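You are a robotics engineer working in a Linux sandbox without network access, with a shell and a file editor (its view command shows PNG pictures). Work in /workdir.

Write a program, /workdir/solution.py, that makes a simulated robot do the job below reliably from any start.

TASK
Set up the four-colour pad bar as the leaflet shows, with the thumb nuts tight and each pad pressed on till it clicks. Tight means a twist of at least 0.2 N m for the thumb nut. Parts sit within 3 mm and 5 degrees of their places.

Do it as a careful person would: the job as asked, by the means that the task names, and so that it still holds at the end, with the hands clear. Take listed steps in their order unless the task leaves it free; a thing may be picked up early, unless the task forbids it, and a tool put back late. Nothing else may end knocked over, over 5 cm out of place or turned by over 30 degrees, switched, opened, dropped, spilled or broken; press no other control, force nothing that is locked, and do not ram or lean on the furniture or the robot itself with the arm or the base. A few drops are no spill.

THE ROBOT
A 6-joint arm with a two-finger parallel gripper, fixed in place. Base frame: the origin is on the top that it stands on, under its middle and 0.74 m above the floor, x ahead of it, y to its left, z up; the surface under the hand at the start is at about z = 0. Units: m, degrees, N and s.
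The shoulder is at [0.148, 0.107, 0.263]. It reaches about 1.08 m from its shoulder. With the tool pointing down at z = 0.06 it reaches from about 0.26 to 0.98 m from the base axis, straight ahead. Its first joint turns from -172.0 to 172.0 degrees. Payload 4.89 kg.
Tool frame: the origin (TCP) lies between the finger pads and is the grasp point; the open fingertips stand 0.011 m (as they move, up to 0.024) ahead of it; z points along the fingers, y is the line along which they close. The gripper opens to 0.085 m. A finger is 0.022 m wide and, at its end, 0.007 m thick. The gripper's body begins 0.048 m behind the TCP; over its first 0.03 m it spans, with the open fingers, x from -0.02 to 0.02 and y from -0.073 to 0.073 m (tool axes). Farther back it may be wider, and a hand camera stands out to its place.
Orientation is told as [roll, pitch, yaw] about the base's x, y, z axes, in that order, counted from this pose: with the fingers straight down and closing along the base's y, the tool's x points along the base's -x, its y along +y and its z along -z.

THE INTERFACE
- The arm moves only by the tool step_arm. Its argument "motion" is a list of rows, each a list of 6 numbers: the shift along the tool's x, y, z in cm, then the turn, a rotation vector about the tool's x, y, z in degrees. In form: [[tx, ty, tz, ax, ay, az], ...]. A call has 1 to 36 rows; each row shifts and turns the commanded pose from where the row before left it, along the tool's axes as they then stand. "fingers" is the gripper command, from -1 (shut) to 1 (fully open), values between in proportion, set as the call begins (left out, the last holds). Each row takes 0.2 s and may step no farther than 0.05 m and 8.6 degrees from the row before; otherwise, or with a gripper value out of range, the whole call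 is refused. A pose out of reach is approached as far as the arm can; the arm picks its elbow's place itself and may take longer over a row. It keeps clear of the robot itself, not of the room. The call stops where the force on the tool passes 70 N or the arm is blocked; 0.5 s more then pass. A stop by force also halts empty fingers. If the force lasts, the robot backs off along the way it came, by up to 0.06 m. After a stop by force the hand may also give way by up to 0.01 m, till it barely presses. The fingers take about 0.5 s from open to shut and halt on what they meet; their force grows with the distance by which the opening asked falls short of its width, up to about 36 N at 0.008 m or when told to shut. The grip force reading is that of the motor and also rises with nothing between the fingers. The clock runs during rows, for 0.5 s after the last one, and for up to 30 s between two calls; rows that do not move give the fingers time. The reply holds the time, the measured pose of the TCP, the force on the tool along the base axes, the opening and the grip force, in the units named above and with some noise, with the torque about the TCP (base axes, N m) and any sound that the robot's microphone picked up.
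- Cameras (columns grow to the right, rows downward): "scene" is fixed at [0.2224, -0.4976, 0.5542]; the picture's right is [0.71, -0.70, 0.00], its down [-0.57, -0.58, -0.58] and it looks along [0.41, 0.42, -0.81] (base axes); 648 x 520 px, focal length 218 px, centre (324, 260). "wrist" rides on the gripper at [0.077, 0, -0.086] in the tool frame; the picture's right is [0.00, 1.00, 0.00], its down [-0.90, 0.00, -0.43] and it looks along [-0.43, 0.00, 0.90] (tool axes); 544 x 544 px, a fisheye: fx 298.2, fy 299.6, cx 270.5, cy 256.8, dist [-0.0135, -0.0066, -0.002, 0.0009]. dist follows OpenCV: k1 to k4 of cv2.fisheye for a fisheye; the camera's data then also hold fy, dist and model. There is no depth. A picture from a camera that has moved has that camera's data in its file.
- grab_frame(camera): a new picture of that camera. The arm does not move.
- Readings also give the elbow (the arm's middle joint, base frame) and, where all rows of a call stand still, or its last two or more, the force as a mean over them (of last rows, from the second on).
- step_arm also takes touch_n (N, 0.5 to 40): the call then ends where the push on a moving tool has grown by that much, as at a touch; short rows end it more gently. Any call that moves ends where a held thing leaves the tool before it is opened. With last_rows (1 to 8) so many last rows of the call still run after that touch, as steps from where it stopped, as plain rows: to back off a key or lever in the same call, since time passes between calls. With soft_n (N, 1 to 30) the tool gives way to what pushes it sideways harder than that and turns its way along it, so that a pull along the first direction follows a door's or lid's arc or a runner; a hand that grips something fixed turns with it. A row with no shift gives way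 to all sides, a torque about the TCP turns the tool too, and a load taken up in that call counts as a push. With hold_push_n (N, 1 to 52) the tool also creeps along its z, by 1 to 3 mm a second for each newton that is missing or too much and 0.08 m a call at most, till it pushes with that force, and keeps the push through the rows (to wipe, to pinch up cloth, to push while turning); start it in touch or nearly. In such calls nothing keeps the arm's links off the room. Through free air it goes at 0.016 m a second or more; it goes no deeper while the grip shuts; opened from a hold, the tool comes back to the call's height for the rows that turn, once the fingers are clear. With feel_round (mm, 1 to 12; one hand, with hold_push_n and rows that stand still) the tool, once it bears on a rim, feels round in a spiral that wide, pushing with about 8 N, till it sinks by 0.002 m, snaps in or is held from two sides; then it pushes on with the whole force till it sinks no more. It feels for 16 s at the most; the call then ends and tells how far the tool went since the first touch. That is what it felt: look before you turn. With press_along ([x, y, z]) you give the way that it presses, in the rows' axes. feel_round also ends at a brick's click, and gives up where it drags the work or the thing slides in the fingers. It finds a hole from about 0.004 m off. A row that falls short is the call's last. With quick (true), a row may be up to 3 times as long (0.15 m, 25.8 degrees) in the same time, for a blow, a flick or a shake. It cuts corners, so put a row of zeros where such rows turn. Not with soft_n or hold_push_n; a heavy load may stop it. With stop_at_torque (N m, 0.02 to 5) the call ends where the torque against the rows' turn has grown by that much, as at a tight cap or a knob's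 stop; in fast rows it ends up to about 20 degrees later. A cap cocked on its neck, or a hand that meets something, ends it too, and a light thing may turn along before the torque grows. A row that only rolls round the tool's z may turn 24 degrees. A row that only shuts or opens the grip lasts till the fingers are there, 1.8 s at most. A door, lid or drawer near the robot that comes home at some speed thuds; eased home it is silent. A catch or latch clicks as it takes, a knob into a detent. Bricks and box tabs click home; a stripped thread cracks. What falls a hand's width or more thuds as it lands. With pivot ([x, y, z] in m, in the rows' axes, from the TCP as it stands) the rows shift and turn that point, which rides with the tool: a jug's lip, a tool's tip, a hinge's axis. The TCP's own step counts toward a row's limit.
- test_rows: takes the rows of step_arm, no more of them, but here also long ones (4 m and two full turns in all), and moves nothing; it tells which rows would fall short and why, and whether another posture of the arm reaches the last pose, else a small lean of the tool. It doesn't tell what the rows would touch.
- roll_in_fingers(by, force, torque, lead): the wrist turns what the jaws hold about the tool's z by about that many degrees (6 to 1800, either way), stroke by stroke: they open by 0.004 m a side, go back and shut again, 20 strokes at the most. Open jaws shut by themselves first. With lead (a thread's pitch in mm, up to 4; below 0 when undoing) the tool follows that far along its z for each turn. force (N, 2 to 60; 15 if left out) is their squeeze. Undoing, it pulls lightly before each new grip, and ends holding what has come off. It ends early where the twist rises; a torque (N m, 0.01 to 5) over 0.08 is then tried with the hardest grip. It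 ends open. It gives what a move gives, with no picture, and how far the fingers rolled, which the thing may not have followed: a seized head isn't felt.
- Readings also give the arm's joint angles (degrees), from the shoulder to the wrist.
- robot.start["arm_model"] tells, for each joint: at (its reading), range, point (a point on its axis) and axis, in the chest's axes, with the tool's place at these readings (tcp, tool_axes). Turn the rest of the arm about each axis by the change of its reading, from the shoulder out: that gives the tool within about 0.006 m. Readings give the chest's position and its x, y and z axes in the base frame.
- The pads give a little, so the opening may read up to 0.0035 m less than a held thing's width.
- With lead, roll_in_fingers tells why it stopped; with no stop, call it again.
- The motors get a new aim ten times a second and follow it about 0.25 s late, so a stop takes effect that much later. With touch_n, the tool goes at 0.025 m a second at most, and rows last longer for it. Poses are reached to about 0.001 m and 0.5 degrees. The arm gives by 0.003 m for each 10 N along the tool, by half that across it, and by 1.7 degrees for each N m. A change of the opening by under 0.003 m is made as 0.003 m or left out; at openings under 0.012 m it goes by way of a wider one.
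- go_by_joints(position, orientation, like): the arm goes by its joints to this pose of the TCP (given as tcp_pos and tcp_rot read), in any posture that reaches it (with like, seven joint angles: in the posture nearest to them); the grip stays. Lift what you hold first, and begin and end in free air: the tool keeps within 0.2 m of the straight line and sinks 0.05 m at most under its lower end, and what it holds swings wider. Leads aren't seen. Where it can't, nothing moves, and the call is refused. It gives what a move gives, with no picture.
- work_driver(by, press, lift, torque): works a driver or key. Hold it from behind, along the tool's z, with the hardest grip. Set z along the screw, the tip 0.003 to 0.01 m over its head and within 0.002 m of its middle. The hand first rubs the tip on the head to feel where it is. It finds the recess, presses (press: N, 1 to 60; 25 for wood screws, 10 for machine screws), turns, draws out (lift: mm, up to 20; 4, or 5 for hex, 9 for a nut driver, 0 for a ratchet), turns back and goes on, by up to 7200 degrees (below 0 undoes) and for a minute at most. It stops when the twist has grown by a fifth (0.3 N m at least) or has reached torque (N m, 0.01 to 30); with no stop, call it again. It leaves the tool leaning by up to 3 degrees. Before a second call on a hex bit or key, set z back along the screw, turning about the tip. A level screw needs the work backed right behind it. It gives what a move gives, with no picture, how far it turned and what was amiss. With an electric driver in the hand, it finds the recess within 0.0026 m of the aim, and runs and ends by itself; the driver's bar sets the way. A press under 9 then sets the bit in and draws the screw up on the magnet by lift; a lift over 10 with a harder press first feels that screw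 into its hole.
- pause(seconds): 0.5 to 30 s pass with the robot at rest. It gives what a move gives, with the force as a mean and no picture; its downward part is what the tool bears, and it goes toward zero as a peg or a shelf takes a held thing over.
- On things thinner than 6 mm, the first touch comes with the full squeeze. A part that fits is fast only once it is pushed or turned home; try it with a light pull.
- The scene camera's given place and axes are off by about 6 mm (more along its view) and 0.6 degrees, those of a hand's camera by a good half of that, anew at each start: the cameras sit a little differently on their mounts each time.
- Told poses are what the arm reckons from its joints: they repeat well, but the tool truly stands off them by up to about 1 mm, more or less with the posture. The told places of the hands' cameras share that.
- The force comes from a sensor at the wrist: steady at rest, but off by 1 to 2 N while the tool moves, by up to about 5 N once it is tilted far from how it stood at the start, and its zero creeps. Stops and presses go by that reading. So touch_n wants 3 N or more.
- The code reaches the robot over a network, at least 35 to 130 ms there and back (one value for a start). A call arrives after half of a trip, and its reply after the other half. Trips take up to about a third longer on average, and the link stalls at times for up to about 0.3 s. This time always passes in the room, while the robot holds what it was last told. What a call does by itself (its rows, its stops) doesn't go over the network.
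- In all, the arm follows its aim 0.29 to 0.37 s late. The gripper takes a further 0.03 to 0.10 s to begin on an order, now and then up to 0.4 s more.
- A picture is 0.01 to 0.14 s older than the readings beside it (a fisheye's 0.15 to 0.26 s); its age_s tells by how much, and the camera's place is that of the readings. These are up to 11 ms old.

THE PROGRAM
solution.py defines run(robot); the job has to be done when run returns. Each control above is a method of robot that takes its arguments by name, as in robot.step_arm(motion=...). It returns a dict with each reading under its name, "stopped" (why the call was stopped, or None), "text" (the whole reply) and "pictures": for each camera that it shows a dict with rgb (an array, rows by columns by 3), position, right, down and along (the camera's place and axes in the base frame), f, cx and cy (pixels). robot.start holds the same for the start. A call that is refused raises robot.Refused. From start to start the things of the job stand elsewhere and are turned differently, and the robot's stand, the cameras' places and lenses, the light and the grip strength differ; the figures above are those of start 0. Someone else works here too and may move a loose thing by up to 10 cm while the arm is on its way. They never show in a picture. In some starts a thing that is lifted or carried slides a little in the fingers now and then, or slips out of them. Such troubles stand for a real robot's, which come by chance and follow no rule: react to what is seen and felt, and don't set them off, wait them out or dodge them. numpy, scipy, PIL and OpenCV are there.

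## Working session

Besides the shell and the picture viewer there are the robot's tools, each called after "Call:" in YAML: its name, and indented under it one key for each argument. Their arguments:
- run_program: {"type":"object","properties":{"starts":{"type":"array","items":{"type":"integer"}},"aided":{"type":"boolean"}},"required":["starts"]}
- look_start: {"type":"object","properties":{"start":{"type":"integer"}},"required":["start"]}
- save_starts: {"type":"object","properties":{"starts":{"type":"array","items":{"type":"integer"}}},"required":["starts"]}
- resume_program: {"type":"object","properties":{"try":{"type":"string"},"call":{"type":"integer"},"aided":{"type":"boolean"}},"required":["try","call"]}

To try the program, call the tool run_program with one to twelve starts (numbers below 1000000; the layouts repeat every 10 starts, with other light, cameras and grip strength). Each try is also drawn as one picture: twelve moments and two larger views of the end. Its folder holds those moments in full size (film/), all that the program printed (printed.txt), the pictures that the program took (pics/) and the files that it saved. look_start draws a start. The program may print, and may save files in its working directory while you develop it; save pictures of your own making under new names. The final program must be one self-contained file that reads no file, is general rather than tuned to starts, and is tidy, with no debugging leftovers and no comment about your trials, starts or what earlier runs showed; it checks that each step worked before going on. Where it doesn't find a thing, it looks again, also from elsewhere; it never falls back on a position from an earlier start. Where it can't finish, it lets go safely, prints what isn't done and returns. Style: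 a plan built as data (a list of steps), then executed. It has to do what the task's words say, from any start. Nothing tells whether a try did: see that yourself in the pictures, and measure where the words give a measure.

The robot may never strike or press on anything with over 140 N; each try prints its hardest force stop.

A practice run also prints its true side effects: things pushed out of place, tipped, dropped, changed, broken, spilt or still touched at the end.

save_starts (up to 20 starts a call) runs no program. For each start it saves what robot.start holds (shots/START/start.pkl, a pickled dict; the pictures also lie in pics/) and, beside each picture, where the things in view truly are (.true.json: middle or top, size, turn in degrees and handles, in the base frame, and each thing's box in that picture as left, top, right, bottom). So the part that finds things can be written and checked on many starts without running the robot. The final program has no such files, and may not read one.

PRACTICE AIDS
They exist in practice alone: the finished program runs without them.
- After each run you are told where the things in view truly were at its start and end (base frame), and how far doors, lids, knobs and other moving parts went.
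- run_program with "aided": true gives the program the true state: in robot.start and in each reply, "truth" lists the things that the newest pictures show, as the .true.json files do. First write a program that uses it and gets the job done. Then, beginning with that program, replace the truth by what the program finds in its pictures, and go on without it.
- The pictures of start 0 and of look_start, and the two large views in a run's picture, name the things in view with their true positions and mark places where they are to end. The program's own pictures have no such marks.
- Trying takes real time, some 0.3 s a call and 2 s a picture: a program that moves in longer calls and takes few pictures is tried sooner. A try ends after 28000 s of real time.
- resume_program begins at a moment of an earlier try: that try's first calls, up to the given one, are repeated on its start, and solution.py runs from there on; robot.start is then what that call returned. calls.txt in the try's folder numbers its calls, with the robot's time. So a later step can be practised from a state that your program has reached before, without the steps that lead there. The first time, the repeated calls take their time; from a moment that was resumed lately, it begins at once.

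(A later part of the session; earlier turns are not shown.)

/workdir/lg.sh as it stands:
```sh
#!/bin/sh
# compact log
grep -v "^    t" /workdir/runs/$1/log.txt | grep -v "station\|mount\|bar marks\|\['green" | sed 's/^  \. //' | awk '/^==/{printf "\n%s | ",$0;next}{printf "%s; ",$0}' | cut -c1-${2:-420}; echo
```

Call:
run_program:
  starts: [3,13,0,9,8,5]

```text
start 3: the program ran to its end; ended at 2131 s after 1316 calls; force stops 0; side effects: none; picture: runs/018_start3/film.png
truly, at the start (base frame, m): spacer block middle [0.259, -0.196, 0.004], turned 14.0 degrees; pad holder middle [0.455, -0.703, 0.009], turned -151.0 degrees; spacer block middle [-0.04, -0.258, 0.01], turned -50.0 degrees; pad holder middle [0.632, -0.781, 0.009], turned 119.0 degrees; spacer block middle [0.136, -0.421, 0.006], turned -79.0 degrees; pad holder middle [0.593, -0.61, 0.009], turned 21.0 degrees; spacer block middle [0.132, -0.566, 0.008], turned -151.0 degrees; pad holder middle [0.367, -0.597, 0.009], turned 6.0 degrees; thumb nut middle [0.196, -0.271, 0.007], turned -72.0 degrees; silicone pad middle [0.206, -0.511, 0.02], turned -76.0 degrees; thumb nut middle [0.276, -0.666, 0.007], turned -6.0 degrees; silicone pad middle [0.384, -0.739, 0.022], turned 150.0 degrees; thumb nut middle [0.307, -0.709, 0.007], turned -4.0 degrees; silicone pad middle [0.387, -0.339, 0.026], turned -167.0 degrees; thumb nut middle [0.006, -0.388, 0.007], turned 117.0 degrees; silicone pad middle [0.409, -0.824, 0.024], turned 26.0 degrees
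truly, at the end (base frame, m): spacer block middle [0.271, -0.334, 0.028], turned -45.0 degrees; pad holder middle [0.271, -0.334, 0.041], turned -45.0 degrees; spacer block middle [0.329, -0.391, 0.034], turned -45.0 degrees; pad holder middle [0.445, -0.507, 0.049], turned -45.0 degrees; spacer block middle [0.387, -0.449, 0.03], turned -45.0 degrees; pad holder middle [0.387, -0.449, 0.045], turned -45.0 degrees; spacer block middle [0.445, -0.507, 0.032], turned -45.0 degrees; pad holder middle [0.329, -0.392, 0.053], turned -45.0 degrees; thumb nut middle [0.305, -0.414, 0.06], turned 158.0 degrees; silicone pad middle [0.203, -0.502, 0.02], turned -148.0 degrees; thumb nut middle [0.247, -0.356, 0.048], turned -80.0 degrees; silicone pad middle [0.384, -0.739, 0.022], turned 150.0 degrees; thumb nut middle [0.421, -0.53, 0.056], turned -92.0 degrees; silicone pad middle [0.387, -0.339, 0.026], turned -167.0 degrees; thumb nut middle [0.363, -0.472, 0.052], turned -4.0 degrees; silicone pad middle [0.409, -0.824, 0.024], turned 26.0 degrees
NOT DONE green pad green

start 13: the program ran to its end; ended at 138 s after 135 calls; force stops 2, the hardest at 70 N; side effects: none; picture: runs/018_start13/film.png
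truly, at the start (base frame, m): spacer block middle [0.259, -0.196, 0.004], turned 14.0 degrees; pad holder middle [0.455, -0.703, 0.009], turned -151.0 degrees; spacer block middle [-0.04, -0.258, 0.01], turned -50.0 degrees; pad holder middle [0.632, -0.781, 0.009], turned 119.0 degrees; spacer block middle [0.136, -0.421, 0.006], turned -79.0 degrees; pad holder middle [0.593, -0.61, 0.009], turned 21.0 degrees; spacer block middle [0.132, -0.566, 0.008], turned -151.0 degrees; pad holder middle [0.367, -0.597, 0.009], turned 6.0 degrees; thumb nut middle [0.196, -0.271, 0.007], turned -72.0 degrees; silicone pad middle [0.206, -0.511, 0.02], turned -76.0 degrees; thumb nut middle [0.276, -0.666, 0.007], turned -6.0 degrees; silicone pad middle [0.384, -0.739, 0.022], turned 150.0 degrees; thumb nut middle [0.307, -0.709, 0.007], turned -4.0 degrees; silicone pad middle [0.387, -0.339, 0.026], turned -167.0 degrees; thumb nut middle [0.006, -0.388, 0.007], turned 117.0 degrees; silicone pad middle [0.409, -0.824, 0.024], turned 26.0 degrees
truly, at the end (base frame, m): spacer block middle [0.189, -0.147, 0.004], turned 28.0 degrees; pad holder middle [0.455, -0.703, 0.009], turned -151.0 degrees; spacer block middle [-0.04, -0.258, 0.01], turned -50.0 degrees; pad holder middle [0.632, -0.781, 0.009], turned 119.0 degrees; spacer block middle [0.136, -0.421, 0.006], turned -79.0 degrees; pad holder middle [0.593, -0.61, 0.009], turned 21.0 degrees; spacer block middle [0.132, -0.566, 0.008], turned -151.0 degrees; pad holder middle [0.367, -0.597, 0.009], turned 6.0 degrees; thumb nut middle [0.196, -0.271, 0.007], turned -72.0 degrees; silicone pad middle [0.206, -0.511, 0.02], turned -76.0 degrees; thumb nut middle [0.276, -0.666, 0.007], turned -6.0 degrees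; silicone pad middle [0.384, -0.739, 0.022], turned 150.0 degrees; thumb nut middle [0.307, -0.709, 0.007], turned -4.0 degrees; silicone pad middle [0.387, -0.339, 0.026], turned -167.0 degrees; thumb nut middle [0.006, -0.388, 0.007], turned 117.0 degrees; silicone pad middle [0.409, -0.824, 0.024], turned 26.0 degrees
NOT DONE green spacer green

start 0: the program ran to its end; ended at 1334 s after 462 calls; force stops 0; side effects: none; picture: runs/018_start0/film.png
truly, at the start (base frame, m): spacer block middle [0.359, -0.168, 0.004], turned -139.0 degrees; pad holder middle [0.586, -0.753, 0.009], turned -54.0 degrees; spacer block middle [0.19, -0.323, 0.01], turned -162.0 degrees; pad holder middle [0.698, -0.443, 0.009], turned -148.0 degrees; spacer block middle [0.212, -0.19, 0.006], turned -68.0 degrees; pad holder middle [0.725, -0.794, 0.009], turned 158.0 degrees; spacer block middle [0.292, -0.256, 0.008], turned 138.0 degrees; pad holder middle [0.698, -0.642, 0.009], turned 94.0 degrees; thumb nut middle [0.363, -0.535, 0.007], turned -11.0 degrees; silicone pad middle [0.472, -0.325, 0.02], turned 4.0 degrees; thumb nut middle [0.522, -0.386, 0.007], turned 141.0 degrees; silicone pad middle [0.311, -0.625, 0.022], turned -145.0 degrees; thumb nut middle [0.418, -0.607, 0.007], turned 137.0 degrees; silicone pad middle [0.247, -0.544, 0.026], turned -43.0 degrees; thumb nut middle [0.436, -0.551, 0.007], turned 36.0 degrees; silicone pad middle [0.571, -0.578, 0.024], turned 42.0 degrees
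truly, at the end (base frame, m): spacer block middle [0.341, -0.333, 0.028], turned -45.0 degrees; pad holder middle [0.457, -0.449, 0.045], turned -45.0 degrees; spacer block middle [0.398, -0.391, 0.034], turned -45.0 degrees; pad holder middle [0.341, -0.333, 0.041], turned -45.0 degrees; spacer block middle [0.457, -0.449, 0.03], turned -45.0 degrees; pad holder middle [0.515, -0.508, 0.049], turned -45.0 degrees; spacer block middle [0.516, -0.507, 0.032], turned -45.0 degrees; pad holder middle [0.399, -0.391, 0.053], turned -45.0 degrees; thumb nut middle [0.318, -0.356, 0.048], turned -105.0 degrees; silicone pad middle [0.358, -0.317, 0.07], turned 128.0 degrees; thumb nut middle [0.434, -0.472, 0.052], turned 87.0 degrees; silicone pad middle [0.416, -0.375, 0.076], turned 165.0 degrees; thumb nut middle [0.376, -0.414, 0.06], turned 42.0 degrees; silicone pad middle [0.474, -0.433, 0.072], turned -91.0 degrees; thumb nut middle [0.492, -0.53, 0.056], turned -5.0 degrees; silicone pad middle [0.532, -0.491, 0.074], turned -38.0 degrees

start 9: the program ran to its end; ended at 1878 s after 828 calls; force stops 0; side effects: none; picture: runs/018_start9/film.png
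truly, at the start (base frame, m): spacer block middle [0.323, -0.117, 0.004], turned -14.0 degrees; pad holder middle [0.801, -0.672, 0.009], turned 28.0 degrees; spacer block middle [0.225, -0.365, 0.01], turned -58.0 degrees; pad holder middle [0.658, -0.689, 0.009], turned 124.0 degrees; spacer block middle [0.408, -0.038, 0.006], turned 92.0 degrees; pad holder middle [0.761, -0.516, 0.009], turned -170.0 degrees; spacer block middle [0.182, -0.262, 0.008], turned 139.0 degrees; pad holder middle [0.613, -0.578, 0.009], turned 115.0 degrees; thumb nut middle [0.524, -0.608, 0.007], turned 141.0 degrees; silicone pad middle [0.556, -0.677, 0.02], turned -59.0 degrees; thumb nut middle [0.362, -0.327, 0.007], turned -59.0 degrees; silicone pad middle [0.642, -0.372, 0.022], turned 107.0 degrees; thumb nut middle [0.41, -0.576, 0.007], turned -156.0 degrees; silicone pad middle [0.353, -0.423, 0.026], turned 150.0 degrees; thumb nut middle [0.328, -0.554, 0.007], turned -139.0 degrees; silicone pad middle [0.468, -0.523, 0.024], turned -102.0 degrees
truly, at the end (base frame, m): spacer block middle [0.412, -0.263, 0.028], turned -45.0 degrees; pad holder middle [0.586, -0.437, 0.049], turned -45.0 degrees; spacer block middle [0.47, -0.32, 0.034], turned -45.0 degrees; pad holder middle [0.528, -0.379, 0.045], turned -45.0 degrees; spacer block middle [0.528, -0.379, 0.03], turned -45.0 degrees; pad holder middle [0.413, -0.263, 0.041], turned -45.0 degrees; spacer block middle [0.586, -0.436, 0.032], turned -45.0 degrees; pad holder middle [0.47, -0.321, 0.053], turned -45.0 degrees; thumb nut middle [0.447, -0.344, 0.06], turned 44.0 degrees; silicone pad middle [0.52, -0.649, 0.02], turned -133.0 degrees; thumb nut middle [0.563, -0.46, 0.056], turned 109.0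 degrees; silicone pad middle [0.642, -0.372, 0.022], turned 107.0 degrees; thumb nut middle [0.389, -0.286, 0.048], turned 118.0 degrees; silicone pad middle [0.353, -0.423, 0.026], turned 150.0 degrees; thumb nut middle [0.505, -0.402, 0.052], turned 141.0 degrees; silicone pad middle [0.468, -0.523, 0.024], turned -102.0 degrees
NOT DONE green pad green

start 8: the program ran to its end; ended at 1387 s after 491 calls; force stops 0; side effects: none; picture: runs/018_start8/film.png
truly, at the start (base frame, m): spacer block middle [0.608, -0.651, 0.004], turned -47.0 degrees; pad holder middle [0.253, -0.133, 0.009], turned 124.0 degrees; spacer block middle [0.642, -0.429, 0.01], turned 59.0 degrees; pad holder middle [0.489, -0.288, 0.009], turned -133.0 degrees; spacer block middle [0.476, -0.502, 0.006], turned -146.0 degrees; pad holder middle [0.132, -0.433, 0.009], turned -149.0 degrees; spacer block middle [0.666, -0.743, 0.008], turned -38.0 degrees; pad holder middle [0.39, -0.202, 0.009], turned -28.0 degrees; thumb nut middle [0.252, -0.517, 0.007], turned -136.0 degrees; silicone pad middle [0.327, -0.314, 0.02], turned 142.0 degrees; thumb nut middle [0.465, -0.35, 0.007], turned -84.0 degrees; silicone pad middle [0.292, -0.617, 0.022], turned 154.0 degrees; thumb nut middle [0.169, -0.313, 0.007], turned -50.0 degrees; silicone pad middle [0.526, -0.427, 0.026], turned -170.0 degrees; thumb nut middle [0.35, -0.701, 0.007], turned -61.0 degrees; silicone pad middle [0.424, -0.392, 0.024], turned -132.0 degrees
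truly, at the end (base frame, m): spacer block middle [0.437, -0.586, 0.028], turned 135.0 degrees; pad holder middle [0.263, -0.412, 0.049], turned 135.0 degrees; spacer block middle [0.379, -0.528, 0.034], turned 135.0 degrees; pad holder middle [0.436, -0.586, 0.041], turned 135.0 degrees; spacer block middle [0.321, -0.47, 0.03], turned 135.0 degrees; pad holder middle [0.379, -0.528, 0.053], turned 135.0 degrees; spacer block middle [0.263, -0.412, 0.032], turned 135.0 degrees; pad holder middle [0.321, -0.47, 0.045], turned 135.0 degrees; thumb nut middle [0.344, -0.447, 0.052], turned 25.0 degrees; silicone pad middle [0.42, -0.602, 0.07], turned -53.0 degrees; thumb nut middle [0.286, -0.389, 0.056], turned -154.0 degrees; silicone pad middle [0.253, -0.661, 0.031], turned 123.0 degrees; thumb nut middle [0.402, -0.505, 0.06], turned -114.0 degrees; silicone pad middle [0.526, -0.427, 0.026], turned -170.0 degrees; thumb nut middle [0.46, -0.563, 0.048], turned -151.0 degrees; silicone pad middle [0.424, -0.392, 0.024], turned -132.0 degrees
NOT DONE red pad red

start 5: the program ran to its end; ended at 1389 s after 496 calls; force stops 2, the hardest at 70 N; side effects: none; picture: runs/018_start5/film.png
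truly, at the start (base frame, m): spacer block middle [0.089, 0.347, 0.004], turned 114.0 degrees; pad holder middle [0.222, 0.652, 0.009], turned -95.0 degrees; spacer block middle [0.329, 0.453, 0.01], turned -146.0 degrees; pad holder middle [0.164, 0.945, 0.009], turned 143.0 degrees; spacer block middle [0.072, 0.251, 0.006], turned 58.0 degrees; pad holder middle [0.041, 0.841, 0.009], turned -127.0 degrees; spacer block middle [0.239, 0.28, 0.008], turned -9.0 degrees; pad holder middle [0.286, 0.875, 0.009], turned 106.0 degrees; thumb nut middle [0.009, 0.478, 0.007], turned 120.0 degrees; silicone pad middle [0.201, 0.556, 0.02], turned -81.0 degrees; thumb nut middle [0.016, 0.644, 0.007], turned 144.0 degrees; silicone pad middle [0.182, 0.763, 0.022], turned -98.0 degrees; thumb nut middle [0.243, 0.719, 0.007], turned 133.0 degrees; silicone pad middle [0.201, 0.422, 0.026], turned 14.0 degrees; thumb nut middle [0.296, 0.557, 0.007], turned -44.0 degrees; silicone pad middle [0.336, 0.726, 0.024], turned 173.0 degrees
truly, at the end (base frame, m): spacer block middle [0.094, 0.477, 0.028], turned 90.0 degrees; pad holder middle [0.094, 0.477, 0.041], turned 90.0 degrees; spacer block middle [0.095, 0.559, 0.034], turned 90.0 degrees; pad holder middle [0.094, 0.723, 0.049], turned 90.0 degrees; spacer block middle [0.094, 0.641, 0.03], turned 90.0 degrees; pad holder middle [0.095, 0.559, 0.053], turned 90.0 degrees; spacer block middle [0.095, 0.723, 0.032], turned 90.0 degrees; pad holder middle [0.095, 0.641, 0.045], turned 90.0 degrees; thumb nut middle [0.127, 0.723, 0.056], turned 85.0 degrees; silicone pad middle [0.071, 0.477, 0.07], turned 16.0 degrees; thumb nut middle [0.127, 0.641, 0.052], turned 114.0 degrees; silicone pad middle [0.071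, 0.559, 0.076], turned -114.0 degrees; thumb nut middle [0.127, 0.477, 0.048], turned 41.0 degrees; silicone pad middle [0.071, 0.641, 0.072], turned -45.0 degrees; thumb nut middle [0.127, 0.559, 0.06], turned -119.0 degrees; silicone pad middle [0.071, 0.723, 0.074], turned 110.0 degrees
```

```bash
cd /workdir; echo "--13"; cat runs/018_start13/log.txt | tail -32 | cut -c1-260; echo "--3"; ./lg.sh 018_start3 700 | tail -7; echo "--9"; ./lg.sh 018_start9 700 | tail -7;  echo "--8"; ./lg.sh 018_start8 700 | tail -7; echo "--5"; grep -B5 -A3 "^    t.*passed its limit" runs/018_start5/log.txt | cut -c1-260
```

```text
--13
  . bar marks 0.545
  . mount [ 1.27  2.19 -2.75] [ 0.13 -0.08 -0.36] [0.98 0.99 0.94 0.97]
  . agree [-0.45 -1.04  1.8 ] [ 0.   -0.1   0.22]
  . mount [ 1.45  1.22 -2.56] [ 0.11 -0.01 -0.33] [0.89 0.97 0.99 0.98 0.96 0.97 0.96 0.97 0.97]
  . green station [0.09 0.01] 0.905
  . red station [-0.17  0.17] 0.893
  . blue station [ 0.12 -0.17] 0.892
  . yellow station [-0.06 -0.06] 0.906
  . ['green spacer', 'red spacer', 'blue spacer', 'yellow spacer', 'green pad', 'red pad', 'blue pad', 'yellow pad', 'nut', 'nut', 'nut', 'holder', 'holder', 'holder', 'holder']
  . == green spacer green 84.9
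  . agree [ 0.93 -1.52  0.5 ] [ 0.2  -0.2  -0.35]
  . look green spacer [ 5.19 -3.77 -0.  ] 0.121 -0.067
  . gone green spacer [ 0.26 -0.19  0.  ] 0.121 -0.067
  . SETBACK the green spacer does not lie as it was thought to
  . == green spacer green 101.5
  . DRAG green spacer [ 0.19 -0.15  0.  ] [ 0.1  -0.06  0.  ] tilt 155.0
  . look green spacer [-0.02  0.12 -0.  ] 0.992 0.998
    t115 [0.1936, -0.1494, 0.0314] F [1.  0.4 3.3] T [0.03, 0.1, -0.04] gap 0.0 0.1 {'touch_n': 4} stopped in row 8: the force on the tool passed its limit at 70 N (the readings are from after the stop); the commanded pose is now the measured one
    t116 [0.1969, -0.1516, 0.0314] F [-0.7  0.8  1. ] T [0.01, 0.06, -0.02] gap 0.0 0.0 {'hold_push_n': 8} stopped in row 6: the force on the tool passed its limit at 70 N (the readings are from after the stop); the commanded pose is now the measured one
  . agree [-38.24 -99.15  45.91] [0.01 0.02 0.12]
  . RELOCATE green spacer [ 0.19 -0.15  0.  ] False tilt 140.0 3.495
    t123 [0.1961, -0.1569, 0.0806] F [ 1.1  0.1 -0.4] T [0.01, 0.14, 0.06] gap 0.0584 0.0 {'fingers': 0.3647058823529412} stopped in row 14: the arm was blocked (arm near the robot's body); the commanded pose is now the measured one
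  . agree [-0.11  0.5  -0.1 ] [ 0.2  -0.73  2.92]
  . SETBACK stopped in row 14: the arm was blocked (arm near the robot's body); the commanded pose is now the measured one
  . == green spacer green 122.7
  . SETBACK there is no way to grip the green spacer
  . == green spacer green 124.4
  . SETBACK there is no way to grip the green spacer
  . == green spacer green 124.4
  . SETBACK there is no way to grip the green spacer
  . == green spacer green 124.4
  . SETBACK there is no way to grip the green spacer
--3
== green pad green 1327.0 | RELOCATE green pad [ 0.21 -0.51  0.02] False tilt 180.0 2.035; look green pad [-0.06 -0.05  0.  ] 0.884 1.0; gripped [ 0.25  1.43 -0.19] 0.575 0.885 0.039; RELOCATE green pad [ 0.2  -0.5   0.02] False tilt 180.0 2.023; look green pad [-3.58 -0.81  0.  ] 0.81 1.0; gripped [0.54 1.77 0.3 ] 0.646 0.89 0.038; RELOCATE green pad [ 0.2  -0.5   0.02] False tilt 180.0 2.023; look green pad [ 3.36 -0.43  0.  ] 0.898 1.0; gripped [ 0.02 -2.19  0.19] 0.586 0.874 0.038; RELOCATE green pad [ 0.2  -0.5   0.02] False tilt 180.0 2.023; look green pad [ 1.5  -0.01  0.  ] 0.782 1.0; gripped [-0.08  6.24 -0.31] 0.479 0.809 0.038; RELOCATE green pad [ 0.2  -0.5   0.02] False tilt 180
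== green pad green 1461.6 | RELOCATE green pad [ 0.2  -0.5   0.02] False tilt 180.0 2.023; look green pad [ 2.91 -0.66  0.  ] 0.912 1.0; gripped [0.12 1.62 0.2 ] 0.642 0.906 0.038; RELOCATE green pad [ 0.2  -0.5   0.02] False tilt 180.0 2.024; look green pad [ 0.12 -0.54  0.  ] 0.796 1.0; gripped [ 0.58  2.13 -0.25] 0.63 0.901 0.038; RELOCATE green pad [ 0.2  -0.5   0.02] False tilt 180.0 2.024; look green pad [ 2.93 -0.12  0.  ] 0.864 1.0; gripped [-0.5   5.76 -0.  ] 0.493 0.8 0.038; RELOCATE green pad [ 0.2  -0.5   0.02] False tilt 180.0 2.024; look green pad [0.22 0.02 0.  ] 0.789 1.0; gripped [0.55 2.03 0.39] 0.63 0.895 0.038; RELOCATE green pad [ 0.2  -0.5   0.02] False tilt 180.0 2.023
== green pad green 1594.5 | RELOCATE green pad [ 0.2  -0.5   0.02] False tilt 180.0 2.024; look green pad [ 1.57 -0.55  0.  ] 0.789 1.0; gripped [0.7  1.94 0.16] 0.637 0.907 0.038; RELOCATE green pad [ 0.2  -0.5   0.02] False tilt 180.0 2.024; look green pad [ 1.79 -0.08  0.  ] 0.782 1.0; gripped [ 0.1  -2.25  0.57] 0.5 0.887 0.038; RELOCATE green pad [ 0.2  -0.5   0.02] False tilt 180.0 2.024; look green pad [ 1.33 -0.31  0.  ] 0.796 1.0; gripped [0.59 1.88 0.12] 0.585 0.898 0.038; RELOCATE green pad [ 0.2  -0.5   0.02] False tilt 180.0 2.024; look green pad [ 3.09 -0.22  0.  ] 0.939 1.0; gripped [0.4  1.65 0.27] 0.66 0.902 0.038; RELOCATE green pad [ 0.2  -0.5   0.02] False tilt 180.0 2.02
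== green pad green 1728.7 | RELOCATE green pad [ 0.2  -0.5   0.02] False tilt 180.0 2.024; look green pad [ 0.07 -1.8   0.  ] 0.81 1.0; gripped [ 0.09 -2.89  0.92] 0.646 0.89 0.038; RELOCATE green pad [ 0.2  -0.5   0.02] False tilt 180.0 2.023; look green pad [2.6  0.28 0.  ] 0.871 1.0; gripped [ 0.52 -0.28  0.14] 0.527 0.896 0.038; RELOCATE green pad [ 0.2  -0.5   0.02] False tilt 180.0 2.024; look green pad [ 0.76 -0.92  0.  ] 0.782 1.0; gripped [-0.35 -2.58  0.5 ] 0.568 0.876 0.038; RELOCATE green pad [ 0.2  -0.5   0.02] False tilt 180.0 2.024; look green pad [ 1.64 -0.31  0.  ] 0.796 1.0; gripped [ 0.54  2.06 -0.19] 0.605 0.89 0.038; RELOCATE green pad [ 0.2  -0.5   0.02] False tilt 180.
== green pad green 1859.8 | RELOCATE green pad [ 0.2  -0.5   0.02] False tilt 180.0 2.024; look green pad [ 2.96 -0.24  0.  ] 0.891 1.0; gripped [0.17 1.14 0.12] 0.518 0.903 0.038; RELOCATE green pad [ 0.2  -0.5   0.02] False tilt 180.0 2.023; look green pad [ 0.09 -1.01  0.  ] 0.796 1.0; gripped [0.03 1.38 0.22] 0.554 0.894 0.038; RELOCATE green pad [ 0.2  -0.5   0.02] False tilt 180.0 2.024; look green pad [ 1.56 -0.37  0.  ] 0.803 1.0; gripped [-0.09 -2.3   0.49] 0.653 0.882 0.038; RELOCATE green pad [ 0.2  -0.5   0.02] False tilt 180.0 2.024; look green pad [ 1.43 -0.11  0.  ] 0.782 1.0; gripped [ 0.02 -4.23  0.67] 0.455 0.86 0.038; RELOCATE green pad [ 0.2  -0.5   0.02] False tilt 180.0
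== green pad green 1991.4 | RELOCATE green pad [ 0.2  -0.5   0.02] False tilt 180.0 2.024; look green pad [ 1.48 -0.27  0.  ] 0.789 1.0; gripped [0.33 2.09 0.43] 0.655 0.896 0.038; RELOCATE green pad [ 0.2  -0.5   0.02] False tilt 180.0 2.023; look green pad [ 2.34 -0.35  0.  ] 0.918 1.0; gripped [0.75 1.04 0.33] 0.56 0.902 0.038; RELOCATE green pad [ 0.2  -0.5   0.02] False tilt 180.0 2.023; look green pad [-0.34 -0.64  0.  ] 0.796 1.0; gripped [1.01 1.82 0.32] 0.637 0.897 0.038; RELOCATE green pad [ 0.19 -0.5   0.02] False tilt 180.0 2.026; look green pad [ 1.05 -0.16  0.  ] 0.755 1.0; gripped [-0.29 -5.64  0.05] 0.493 0.805 0.038; RELOCATE green pad [ 0.2  -0.5   0.02] False tilt 180.0 2.

--9
== green pad green 1192.2 | RELOCATE green pad [ 0.56 -0.68  0.02] False tilt 180.0 2.013; look green pad [ 0.31 -0.58  0.  ] 0.929 1.0; gripped [ 0.01 -1.54  0.41] 0.664 0.902 0.039; RELOCATE green pad [ 0.53 -0.67  0.02] False tilt 180.0 2.011; look green pad [-3.31 -1.88  0.  ] 0.771 1.0; gripped [-0.46  1.51  0.59] 0.719 0.91 0.039; RELOCATE green pad [ 0.53 -0.67  0.02] False tilt 180.0 2.011; look green pad [2.48 0.71 0.  ] 0.943 1.0; gripped [-0.25  0.91  0.13] 0.548 0.919 0.038; RELOCATE green pad [ 0.53 -0.67  0.02] False tilt 180.0 2.011; look green pad [-0.06 -0.72  0.  ] 0.793 1.0; gripped [-0.51  1.58  0.86] 0.661 0.913 0.038; RELOCATE green pad [ 0.53 -0.67  0.02] False tilt 18
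== green pad green 1326.8 | RELOCATE green pad [ 0.53 -0.67  0.02] False tilt 180.0 2.011; look green pad [ 0.79 -0.08  0.  ] 0.804 1.0; gripped [-0.75  1.73 -0.02] 0.669 0.908 0.039; RELOCATE green pad [ 0.53 -0.67  0.02] False tilt 180.0 2.011; look green pad [0.76 0.14 0.  ] 0.807 1.0; gripped [-0.62  1.98  0.15] 0.677 0.908 0.039; RELOCATE green pad [ 0.53 -0.67  0.02] False tilt 180.0 2.011; look green pad [0.65 0.65 0.  ] 0.775 1.0; gripped [-0.4   1.86  0.64] 0.664 0.909 0.038; RELOCATE green pad [ 0.53 -0.67  0.02] False tilt 180.0 2.011; look green pad [ 1.33 -0.46  0.  ] 0.79 1.0; gripped [-0.33  1.64  0.41] 0.727 0.915 0.039; RELOCATE green pad [ 0.53 -0.67  0.02] False tilt 180.0
== green pad green 1459.8 | RELOCATE green pad [ 0.53 -0.67  0.02] False tilt 180.0 2.011; look green pad [-0.72  0.08  0.  ] 0.8 1.0; gripped [-0.45  1.52  0.35] 0.702 0.915 0.039; RELOCATE green pad [ 0.53 -0.67  0.02] False tilt 180.0 2.011; look green pad [0.6  0.05 0.  ] 0.786 1.0; gripped [-0.32  0.89  0.36] 0.614 0.922 0.039; RELOCATE green pad [ 0.53 -0.67  0.02] False tilt 180.0 2.011; look green pad [0.86 0.62 0.  ] 0.779 1.0; gripped [-1.1   1.68  0.32] 0.674 0.911 0.039; RELOCATE green pad [ 0.53 -0.67  0.02] False tilt 180.0 2.011; look green pad [0.48 0.09 0.  ] 0.791 1.0; gripped [ 0.2  -1.87  0.35] 0.629 0.907 0.038; RELOCATE green pad [ 0.53 -0.67  0.02] False tilt 180.0 2.0
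== green pad green 1591.5 | RELOCATE green pad [ 0.53 -0.67  0.02] False tilt 180.0 2.011; look green pad [ 0.41 -0.22  0.  ] 0.779 1.0; gripped [-0.83  1.88  0.29] 0.711 0.91 0.039; RELOCATE green pad [ 0.53 -0.67  0.02] False tilt 180.0 2.011; look green pad [0.68 0.2  0.  ] 0.779 1.0; gripped [-0.16  1.25  0.17] 0.619 0.909 0.038; RELOCATE green pad [ 0.53 -0.67  0.02] False tilt 180.0 2.011; look green pad [-0.13 -0.36  0.  ] 0.779 1.0; gripped [-0.95  1.84  0.07] 0.685 0.904 0.039; RELOCATE green pad [ 0.53 -0.67  0.02] False tilt 180.0 2.011; look green pad [0.74 0.   0.  ] 0.804 1.0; gripped [-0.46  1.7   0.87] 0.664 0.909 0.038; RELOCATE green pad [ 0.53 -0.67  0.02] False tilt 180.0
== green pad green 1724.0 | RELOCATE green pad [ 0.53 -0.67  0.02] False tilt 180.0 2.011; look green pad [ 0.68 -0.87  0.  ] 0.774 1.0; gripped [-0.01  1.56  0.33] 0.634 0.909 0.038; RELOCATE green pad [ 0.53 -0.67  0.02] False tilt 180.0 2.011; look green pad [-0.01 -0.13  0.  ] 0.783 1.0; gripped [-0.2   1.3   0.77] 0.625 0.919 0.039; RELOCATE green pad [ 0.53 -0.67  0.02] False tilt 180.0 2.011; look green pad [-0.85  2.75  0.  ] 0.794 1.0; gripped [-0.85  1.88  0.43] 0.698 0.909 0.039; RELOCATE green pad [ 0.53 -0.67  0.02] False tilt 180.0 2.011; look green pad [0.63 3.84 0.  ] 0.929 1.0; gripped [ 0.4  -0.74  0.33] 0.688 0.916 0.038; RELOCATE green pad [ 0.53 -0.67  0.02] False tilt 1
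== green pad green 1856.6 | RELOCATE green pad [ 0.53 -0.67  0.02] False tilt 180.0 2.011; look green pad [ 0.8  -0.07  0.  ] 0.783 1.0; gripped [-0.07  1.59  0.64] 0.702 0.911 0.038; SETBACK stopped in row 5: the held thing left the tool; the commanded pose is now the measured one; 

--8
== red pad red 1350.6 | look red pad [-0.32 -0.34  0.  ] 0.904 1.0; gripped [ 0.05  0.08 -0.38] 0.905 1.0 0.044; agree [-10.9    0.05   0.02] [ 0.27 -0.12 -5.82]; SETBACK stopped in row 11: the held thing left the tool; the commanded pose is now the measured one; 
== red pad red 1367.2 | SETBACK there is no way to grip the red pad; 
== red pad red 1377.8 | SETBACK there is no way to grip the red pad; 
== red pad red 1377.8 | SETBACK there is no way to grip the red pad; 
== red pad red 1377.8 | SETBACK there is no way to grip the red pad; 
== red pad red 1377.8 | SETBACK there is no way to grip the red pad; 

--5
  . agree [-0.89 18.66  0.1 ] [-0.08 -0.13 -3.58]
  . SETBACK stopped in row 8: the held thing left the tool; the commanded pose is now the measured one
  . == green spacer green 109.4
  . DRAG green spacer [0.1  0.39 0.  ] [-0.01 -0.02  0.  ] tilt 180.0
  . look green spacer [-0.16  0.61 -0.  ] 0.996 1.0
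    t136 [0.0967, 0.3855, 0.033] F [-1.4 -2.6 -1.3] T [0.2, -0.17, -0.02] gap 0.0061 0.1 {'touch_n': 4} stopped in row 8: the force on the tool passed its limit at 70 N (the readings are from after the stop); the commanded pose is now the measured one
    t139 [0.0865, 0.3689, 0.0321] F [-0.61 -1.53  9.46] T [0.04, -0.04, 0.0] gap 0.0061 0.1 {'hold_push_n': 8} stopped in row 8: the force on the tool passed its limit at 70 N (the readings are from after the stop); the commanded pose is now the measured one
  . look green spacer [ 0.69 -1.07  0.  ] 1.0 1.0
  . gripped [0.47 0.12 0.28] 1.0 1.0 0.042
  . in hand [ 0.   -0.   -0.03] [-0.   -0.06  0.  ] 0.984 1.0 0.042
```

```bash
cd /workdir && ls && wc -l src/*.py && cat src/a_geometry.py src/b_shapes.py
```

```text
R.pkl
bars.pkl
bars2.pkl
build.sh
cal.pkl
core.py
data.py
dv.py
e1.py
e2.py
e3.py
ed.py
geo.py
lg.sh
lib0.py
mk.py
montage.py
pics
pr.sh
replay.py
runs
shots
sol_015.py
solution.py
src
st.py
start0
t1.py
t2.py
t3.py
t4.py
t5.py
t6.py
t7.py
t8.py
t9.py
u1.py
u2.py
u3.py
u4.py
v
w1.py
w2.py
w3.py
x1.py
   79 src/a_geometry.py
  125 src/b_shapes.py
  128 src/c_view.py
  131 src/d_fit.py
  185 src/e_find.py
  196 src/f_arm.py
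  186 src/g_bench.py
  319 src/h_handle.py
  139 src/i_mount.py
   35 src/x_debug.py
   38 src/z_run.py
 1561 total
"""Sets up the four-colour pad bar: spacers, holders, thumb nuts and pads, in the leaflet's order.

Units are metres, degrees and newtons. Poses are 4 x 4 matrices in the base frame.
"""
import re
from collections import namedtuple
from functools import cached_property, lru_cache
from itertools import chain, cycle, islice, product

import cv2
import numpy as np
from scipy.spatial import ConvexHull
from scipy.spatial.transform import Rotation

# ---------------------------------------------------------------- poses

UP = np.array([0.0, 0.0, 1.0])
inv = np.linalg.inv
norm = np.linalg.norm


def shift(x=0.0, y=0.0, z=0.0):
    pose = np.eye(4)
    pose[:3, 3] = x, y, z
    return pose


def turn(x=0.0, y=0.0, z=0.0):
    """The turn by a rotation vector."""
    pose = np.eye(4)
    pose[:3, :3] = Rotation.from_rotvec([x, y, z], degrees=True).as_matrix()
    return pose


def apply(pose, points):
    return np.asarray(points, float) @ pose[:3, :3].T + pose[:3, 3]


def apply_each(poses, points):
    return points @ poses[:, :3, :3].transpose(0, 2, 1) + poses[:, None, :3, 3]


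def placed(pose, position):
    """The same orientation at another position."""
    pose = pose.copy()
    pose[:3, 3] = position
    return pose


def turn_between(a, b):
    """The rotation vector from a to b, in a's axes."""
    return Rotation.from_matrix(a[:3, :3].T @ b[:3, :3]).as_rotvec(degrees=True)


def differ(a, b, distance=0.003, angle=1.0):
    return norm((a - b)[:3, 3]) > distance or norm(turn_between(a, b)) > angle


def heading(vector):
    return np.degrees(np.arctan2(vector[1], vector[0]))


def toward(angle):
    return np.array([np.cos(np.radians(angle)), np.sin(np.radians(angle)), 0.0])


def wrap(angle):
    return (angle + 180) % 360 - 180


def apart(a, b):
    """The level distance between two points."""
    return norm(np.asarray(a)[:2] - np.asarray(b)[:2])


def lean(pose):
    """The angle between a part's own z and the vertical."""
    return np.degrees(np.arccos(np.clip(pose[2, 2], -1, 1)))


# ---------------------------------------------------------------- the things of the job

COLOURS = ("green", "red", "blue", "yellow")  # the leaflet's order, from the left with the studs in front
SPACER_HEIGHT = {"green": 0.008, "red": 0.020, "blue": 0.012, "yellow": 0.016}
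PLATE_LENGTH, PLATE_WIDTH, HOLDER_HEIGHT = 0.093, 0.042, 0.010
STUD_X, PIN_X, PEG_X = 0.0325, 0.0085, -0.0235  # along a plate, from its middle
PEG_HEIGHT, NUT_HEIGHT, NUT_COLLAR = 0.008, 0.013, 0.003
NUT_WIDTH, PAD_RADIUS, PAD_FOOT = 0.026, 0.022, 0.012
BAR_TOP, BAR_FLANGE, STATION_PITCH = 0.024, 0.006, 0.082
STUD_OVER_HOLDER, PIN_OVER_SPACER = 0.015, 0.007
THREAD_MM = 1.25
PAD_PROFILE = {  # (radius, height) of the silicone
    "green": ((0.0216, 0.012), (0.0203, 0.0312), (0.0099, 0.0502), (0.002, 0.056)),
    "red": ((0.0215, 0.012), (0.0202, 0.026), (0.0181, 0.0365), (0.003, 0.044)),
    "blue": ((0.0215, 0.012), (0.0205, 0.028), (0.0132, 0.045), (0.003, 0.052)),
    "yellow": ((0.0215, 0.012), (0.0205, 0.0262), (0.0157, 0.0406), (0.002, 0.048)),
}


def box(length, width, low, high, x=0.0, y=0.0):
    return np.array([[x + i * length / 2, y + j * width / 2, z]
                     for z in (low, high) for i, j in ((1, 1), (-1, 1), (-1, -1), (1, -1))])


def ring(radius, z, x=0.0, y=0.0, n=32):
    angles = np.arange(n) * 2 * np.pi / n
    return np.stack([x + radius * np.cos(angles), y + radius * np.sin(angles), np.full(n, z)], 1)


def lathe(profile, x=0.0, y=0.0, n=32):
    return np.vstack([ring(radius, z, x, y, n) for radius, z in profile])


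def rod(radius, low, high, x=0.0, y=0.0, n=32):
    return lathe(((radius, low), (radius, high)), x, y, n)


def surface(solid, spacing):
    """Points along the edges and across the faces of a convex solid."""
    pairs = {tuple(sorted(pair)) for a, b, c in ConvexHull(solid).simplices for pair in ((a, b), (b, c), (a, c))}
    return np.vstack([np.linspace(solid[a], solid[b], int(norm(solid[a] - solid[b]) / spacing) + 2) for a, b in pairs])


class Shape:
    """A thing in its own frame, whose origin lies under its middle.

    solids are convex, and the first has the thing's colour. outlines pairs the solids whose outline a picture
    shows with their colours. rims are the edges of upward faces and holes the rims of holes, both anticlockwise.
    """

    def __init__(self, kind, solids, colour="steel", outlines=None, rims=(), holes=()):
        self.kind, self.solids, self.colour, self.rims, self.holes = kind, solids, colour, rims, holes
        self.body, self.corners = solids[0], np.vstack(solids)
        self.outlines = [(self.body, colour)] if outlines is None else outlines
        self.planes = [np.unique(ConvexHull(solid).equations.round(9), axis=0) for solid in solids]
        self.height = self.body[:, 2].max()
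        self.width = NUT_WIDTH if kind == "nut" else np.ptp(self.corners[:, 1])
        self.middle = np.array([0, 0, self.height / 2])
        self.radius = norm(self.corners - self.middle, axis=1).max()
        self.is_plate = kind in ("spacer", "holder")
        self.name = f"{colour} {kind}" if kind in ("spacer", "pad") else kind

    @cached_property
    def skin(self):
        return np.vstack([surface(solid, 0.008) for solid in self.solids]) if self.is_plate else self.corners


def plate(kind, colour, height, *extras):
    body = box(PLATE_LENGTH, PLATE_WIDTH, 0, height)
    return Shape(kind, [body, *extras], colour, rims=[body[4:]], holes=[ring(0.0043, height, STUD_X), ring(0.0033, height, PIN_X)])


def pad(colour):
    silicone, foot = lathe(PAD_PROFILE[colour], n=24), rod(PAD_RADIUS, 0, PAD_FOOT)
    return Shape("pad", [silicone, foot], colour, [(silicone, colour), (foot, "metal")])


def station_frame(colour):
    """Where a station's spacer lies, in the bar's frame (x to the right, y to the back)."""
    return shift((COLOURS.index(colour) - 1.5) * STATION_PITCH, 0, BAR_TOP) @ turn(z=-90)


def uprights(colour):
    """A station's stud and pin, in the station's frame."""
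    height = SPACER_HEIGHT[colour]
    return [rod(0.004, 0, height + HOLDER_HEIGHT + STUD_OVER_HOLDER, STUD_X, n=24), rod(0.003, 0, height + PIN_OVER_SPACER, PIN_X, n=24)]


BAR_BLOCKS = [box(0.370, 0.109, 0, BAR_FLANGE), box(0.322, 0.093, BAR_FLANGE, BAR_TOP)]
BAR_UPRIGHTS = [apply(station_frame(colour), solid) for colour in COLOURS for solid in uprights(colour)]
BAR = Shape("bar", BAR_BLOCKS + BAR_UPRIGHTS, outlines=[], rims=[block[4:] for block in BAR_BLOCKS])
BAR_TIPS = np.array([solid[solid[:, 2] == solid[:, 2].max()].mean(0) for solid in BAR_UPRIGHTS])
STUDS = Shape("studs", BAR_BLOCKS, outlines=[(solid, "upright") for solid in BAR_UPRIGHTS])
SPACERS = {colour: plate("spacer", colour, height) for colour, height in SPACER_HEIGHT.items()}
HOLDER = plate("holder", "steel", HOLDER_HEIGHT, rod(0.006, HOLDER_HEIGHT, HOLDER_HEIGHT + PEG_HEIGHT, PEG_X, n=12))
NUT_DISC = rod(0.0124, NUT_COLLAR, NUT_HEIGHT)
NUT = Shape("nut", [NUT_DISC, rod(0.008, 0, NUT_COLLAR, n=12)], "brass", rims=[ring(0.0122, NUT_HEIGHT)], holes=[ring(0.0042, NUT_HEIGHT)])
PADS = {colour: pad(colour) for colour in COLOURS}
KIT = {**dict.fromkeys([*SPACERS.values(), *PADS.values()], 1), NUT: 4, HOLDER: 4}
LEAFLET_FACE = apply(turn(x=-28), box(0.42, 0.002, 0, 0.32))
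LEAFLET = Shape("leaflet", [np.vstack([LEAFLET_FACE, LEAFLET_FACE[4:] * [1, 1, 0]])])
WALL = Shape("wall", [box(2.4, 0.4, 0, 1.2, y=0.58)])  # in the bar's frame; nothing of the job lies that far back
PEDESTAL = Shape("pedestal", [box(0.42, 0.34, 0, 0.07, -0.1, -0.04), rod(0.085, 0, 0.35, 0.06, n=12)])


class Thing:
    """A shape at a pose."""

    def __init__(self, shape, pose):
        self.shape, self.pose = shape, pose

    @property
    def middle(self):
        return apply(self.pose, self.shape.middle)

    @property
    def corners(self):
        return apply(self.pose, self.shape.corners)

    def distance(self, points, far=0.05):
        """A lower bound of the distance of the nearest point from the thing, below zero inside it."""
        local = apply(inv(self.pose), points)
        local = local[norm(local - self.shape.middle, axis=1) < self.shape.radius + far]
        return min((local @ p[:, :3].T + p[:, 3]).max(1).min(initial=far) for p in self.shape.planes)
```

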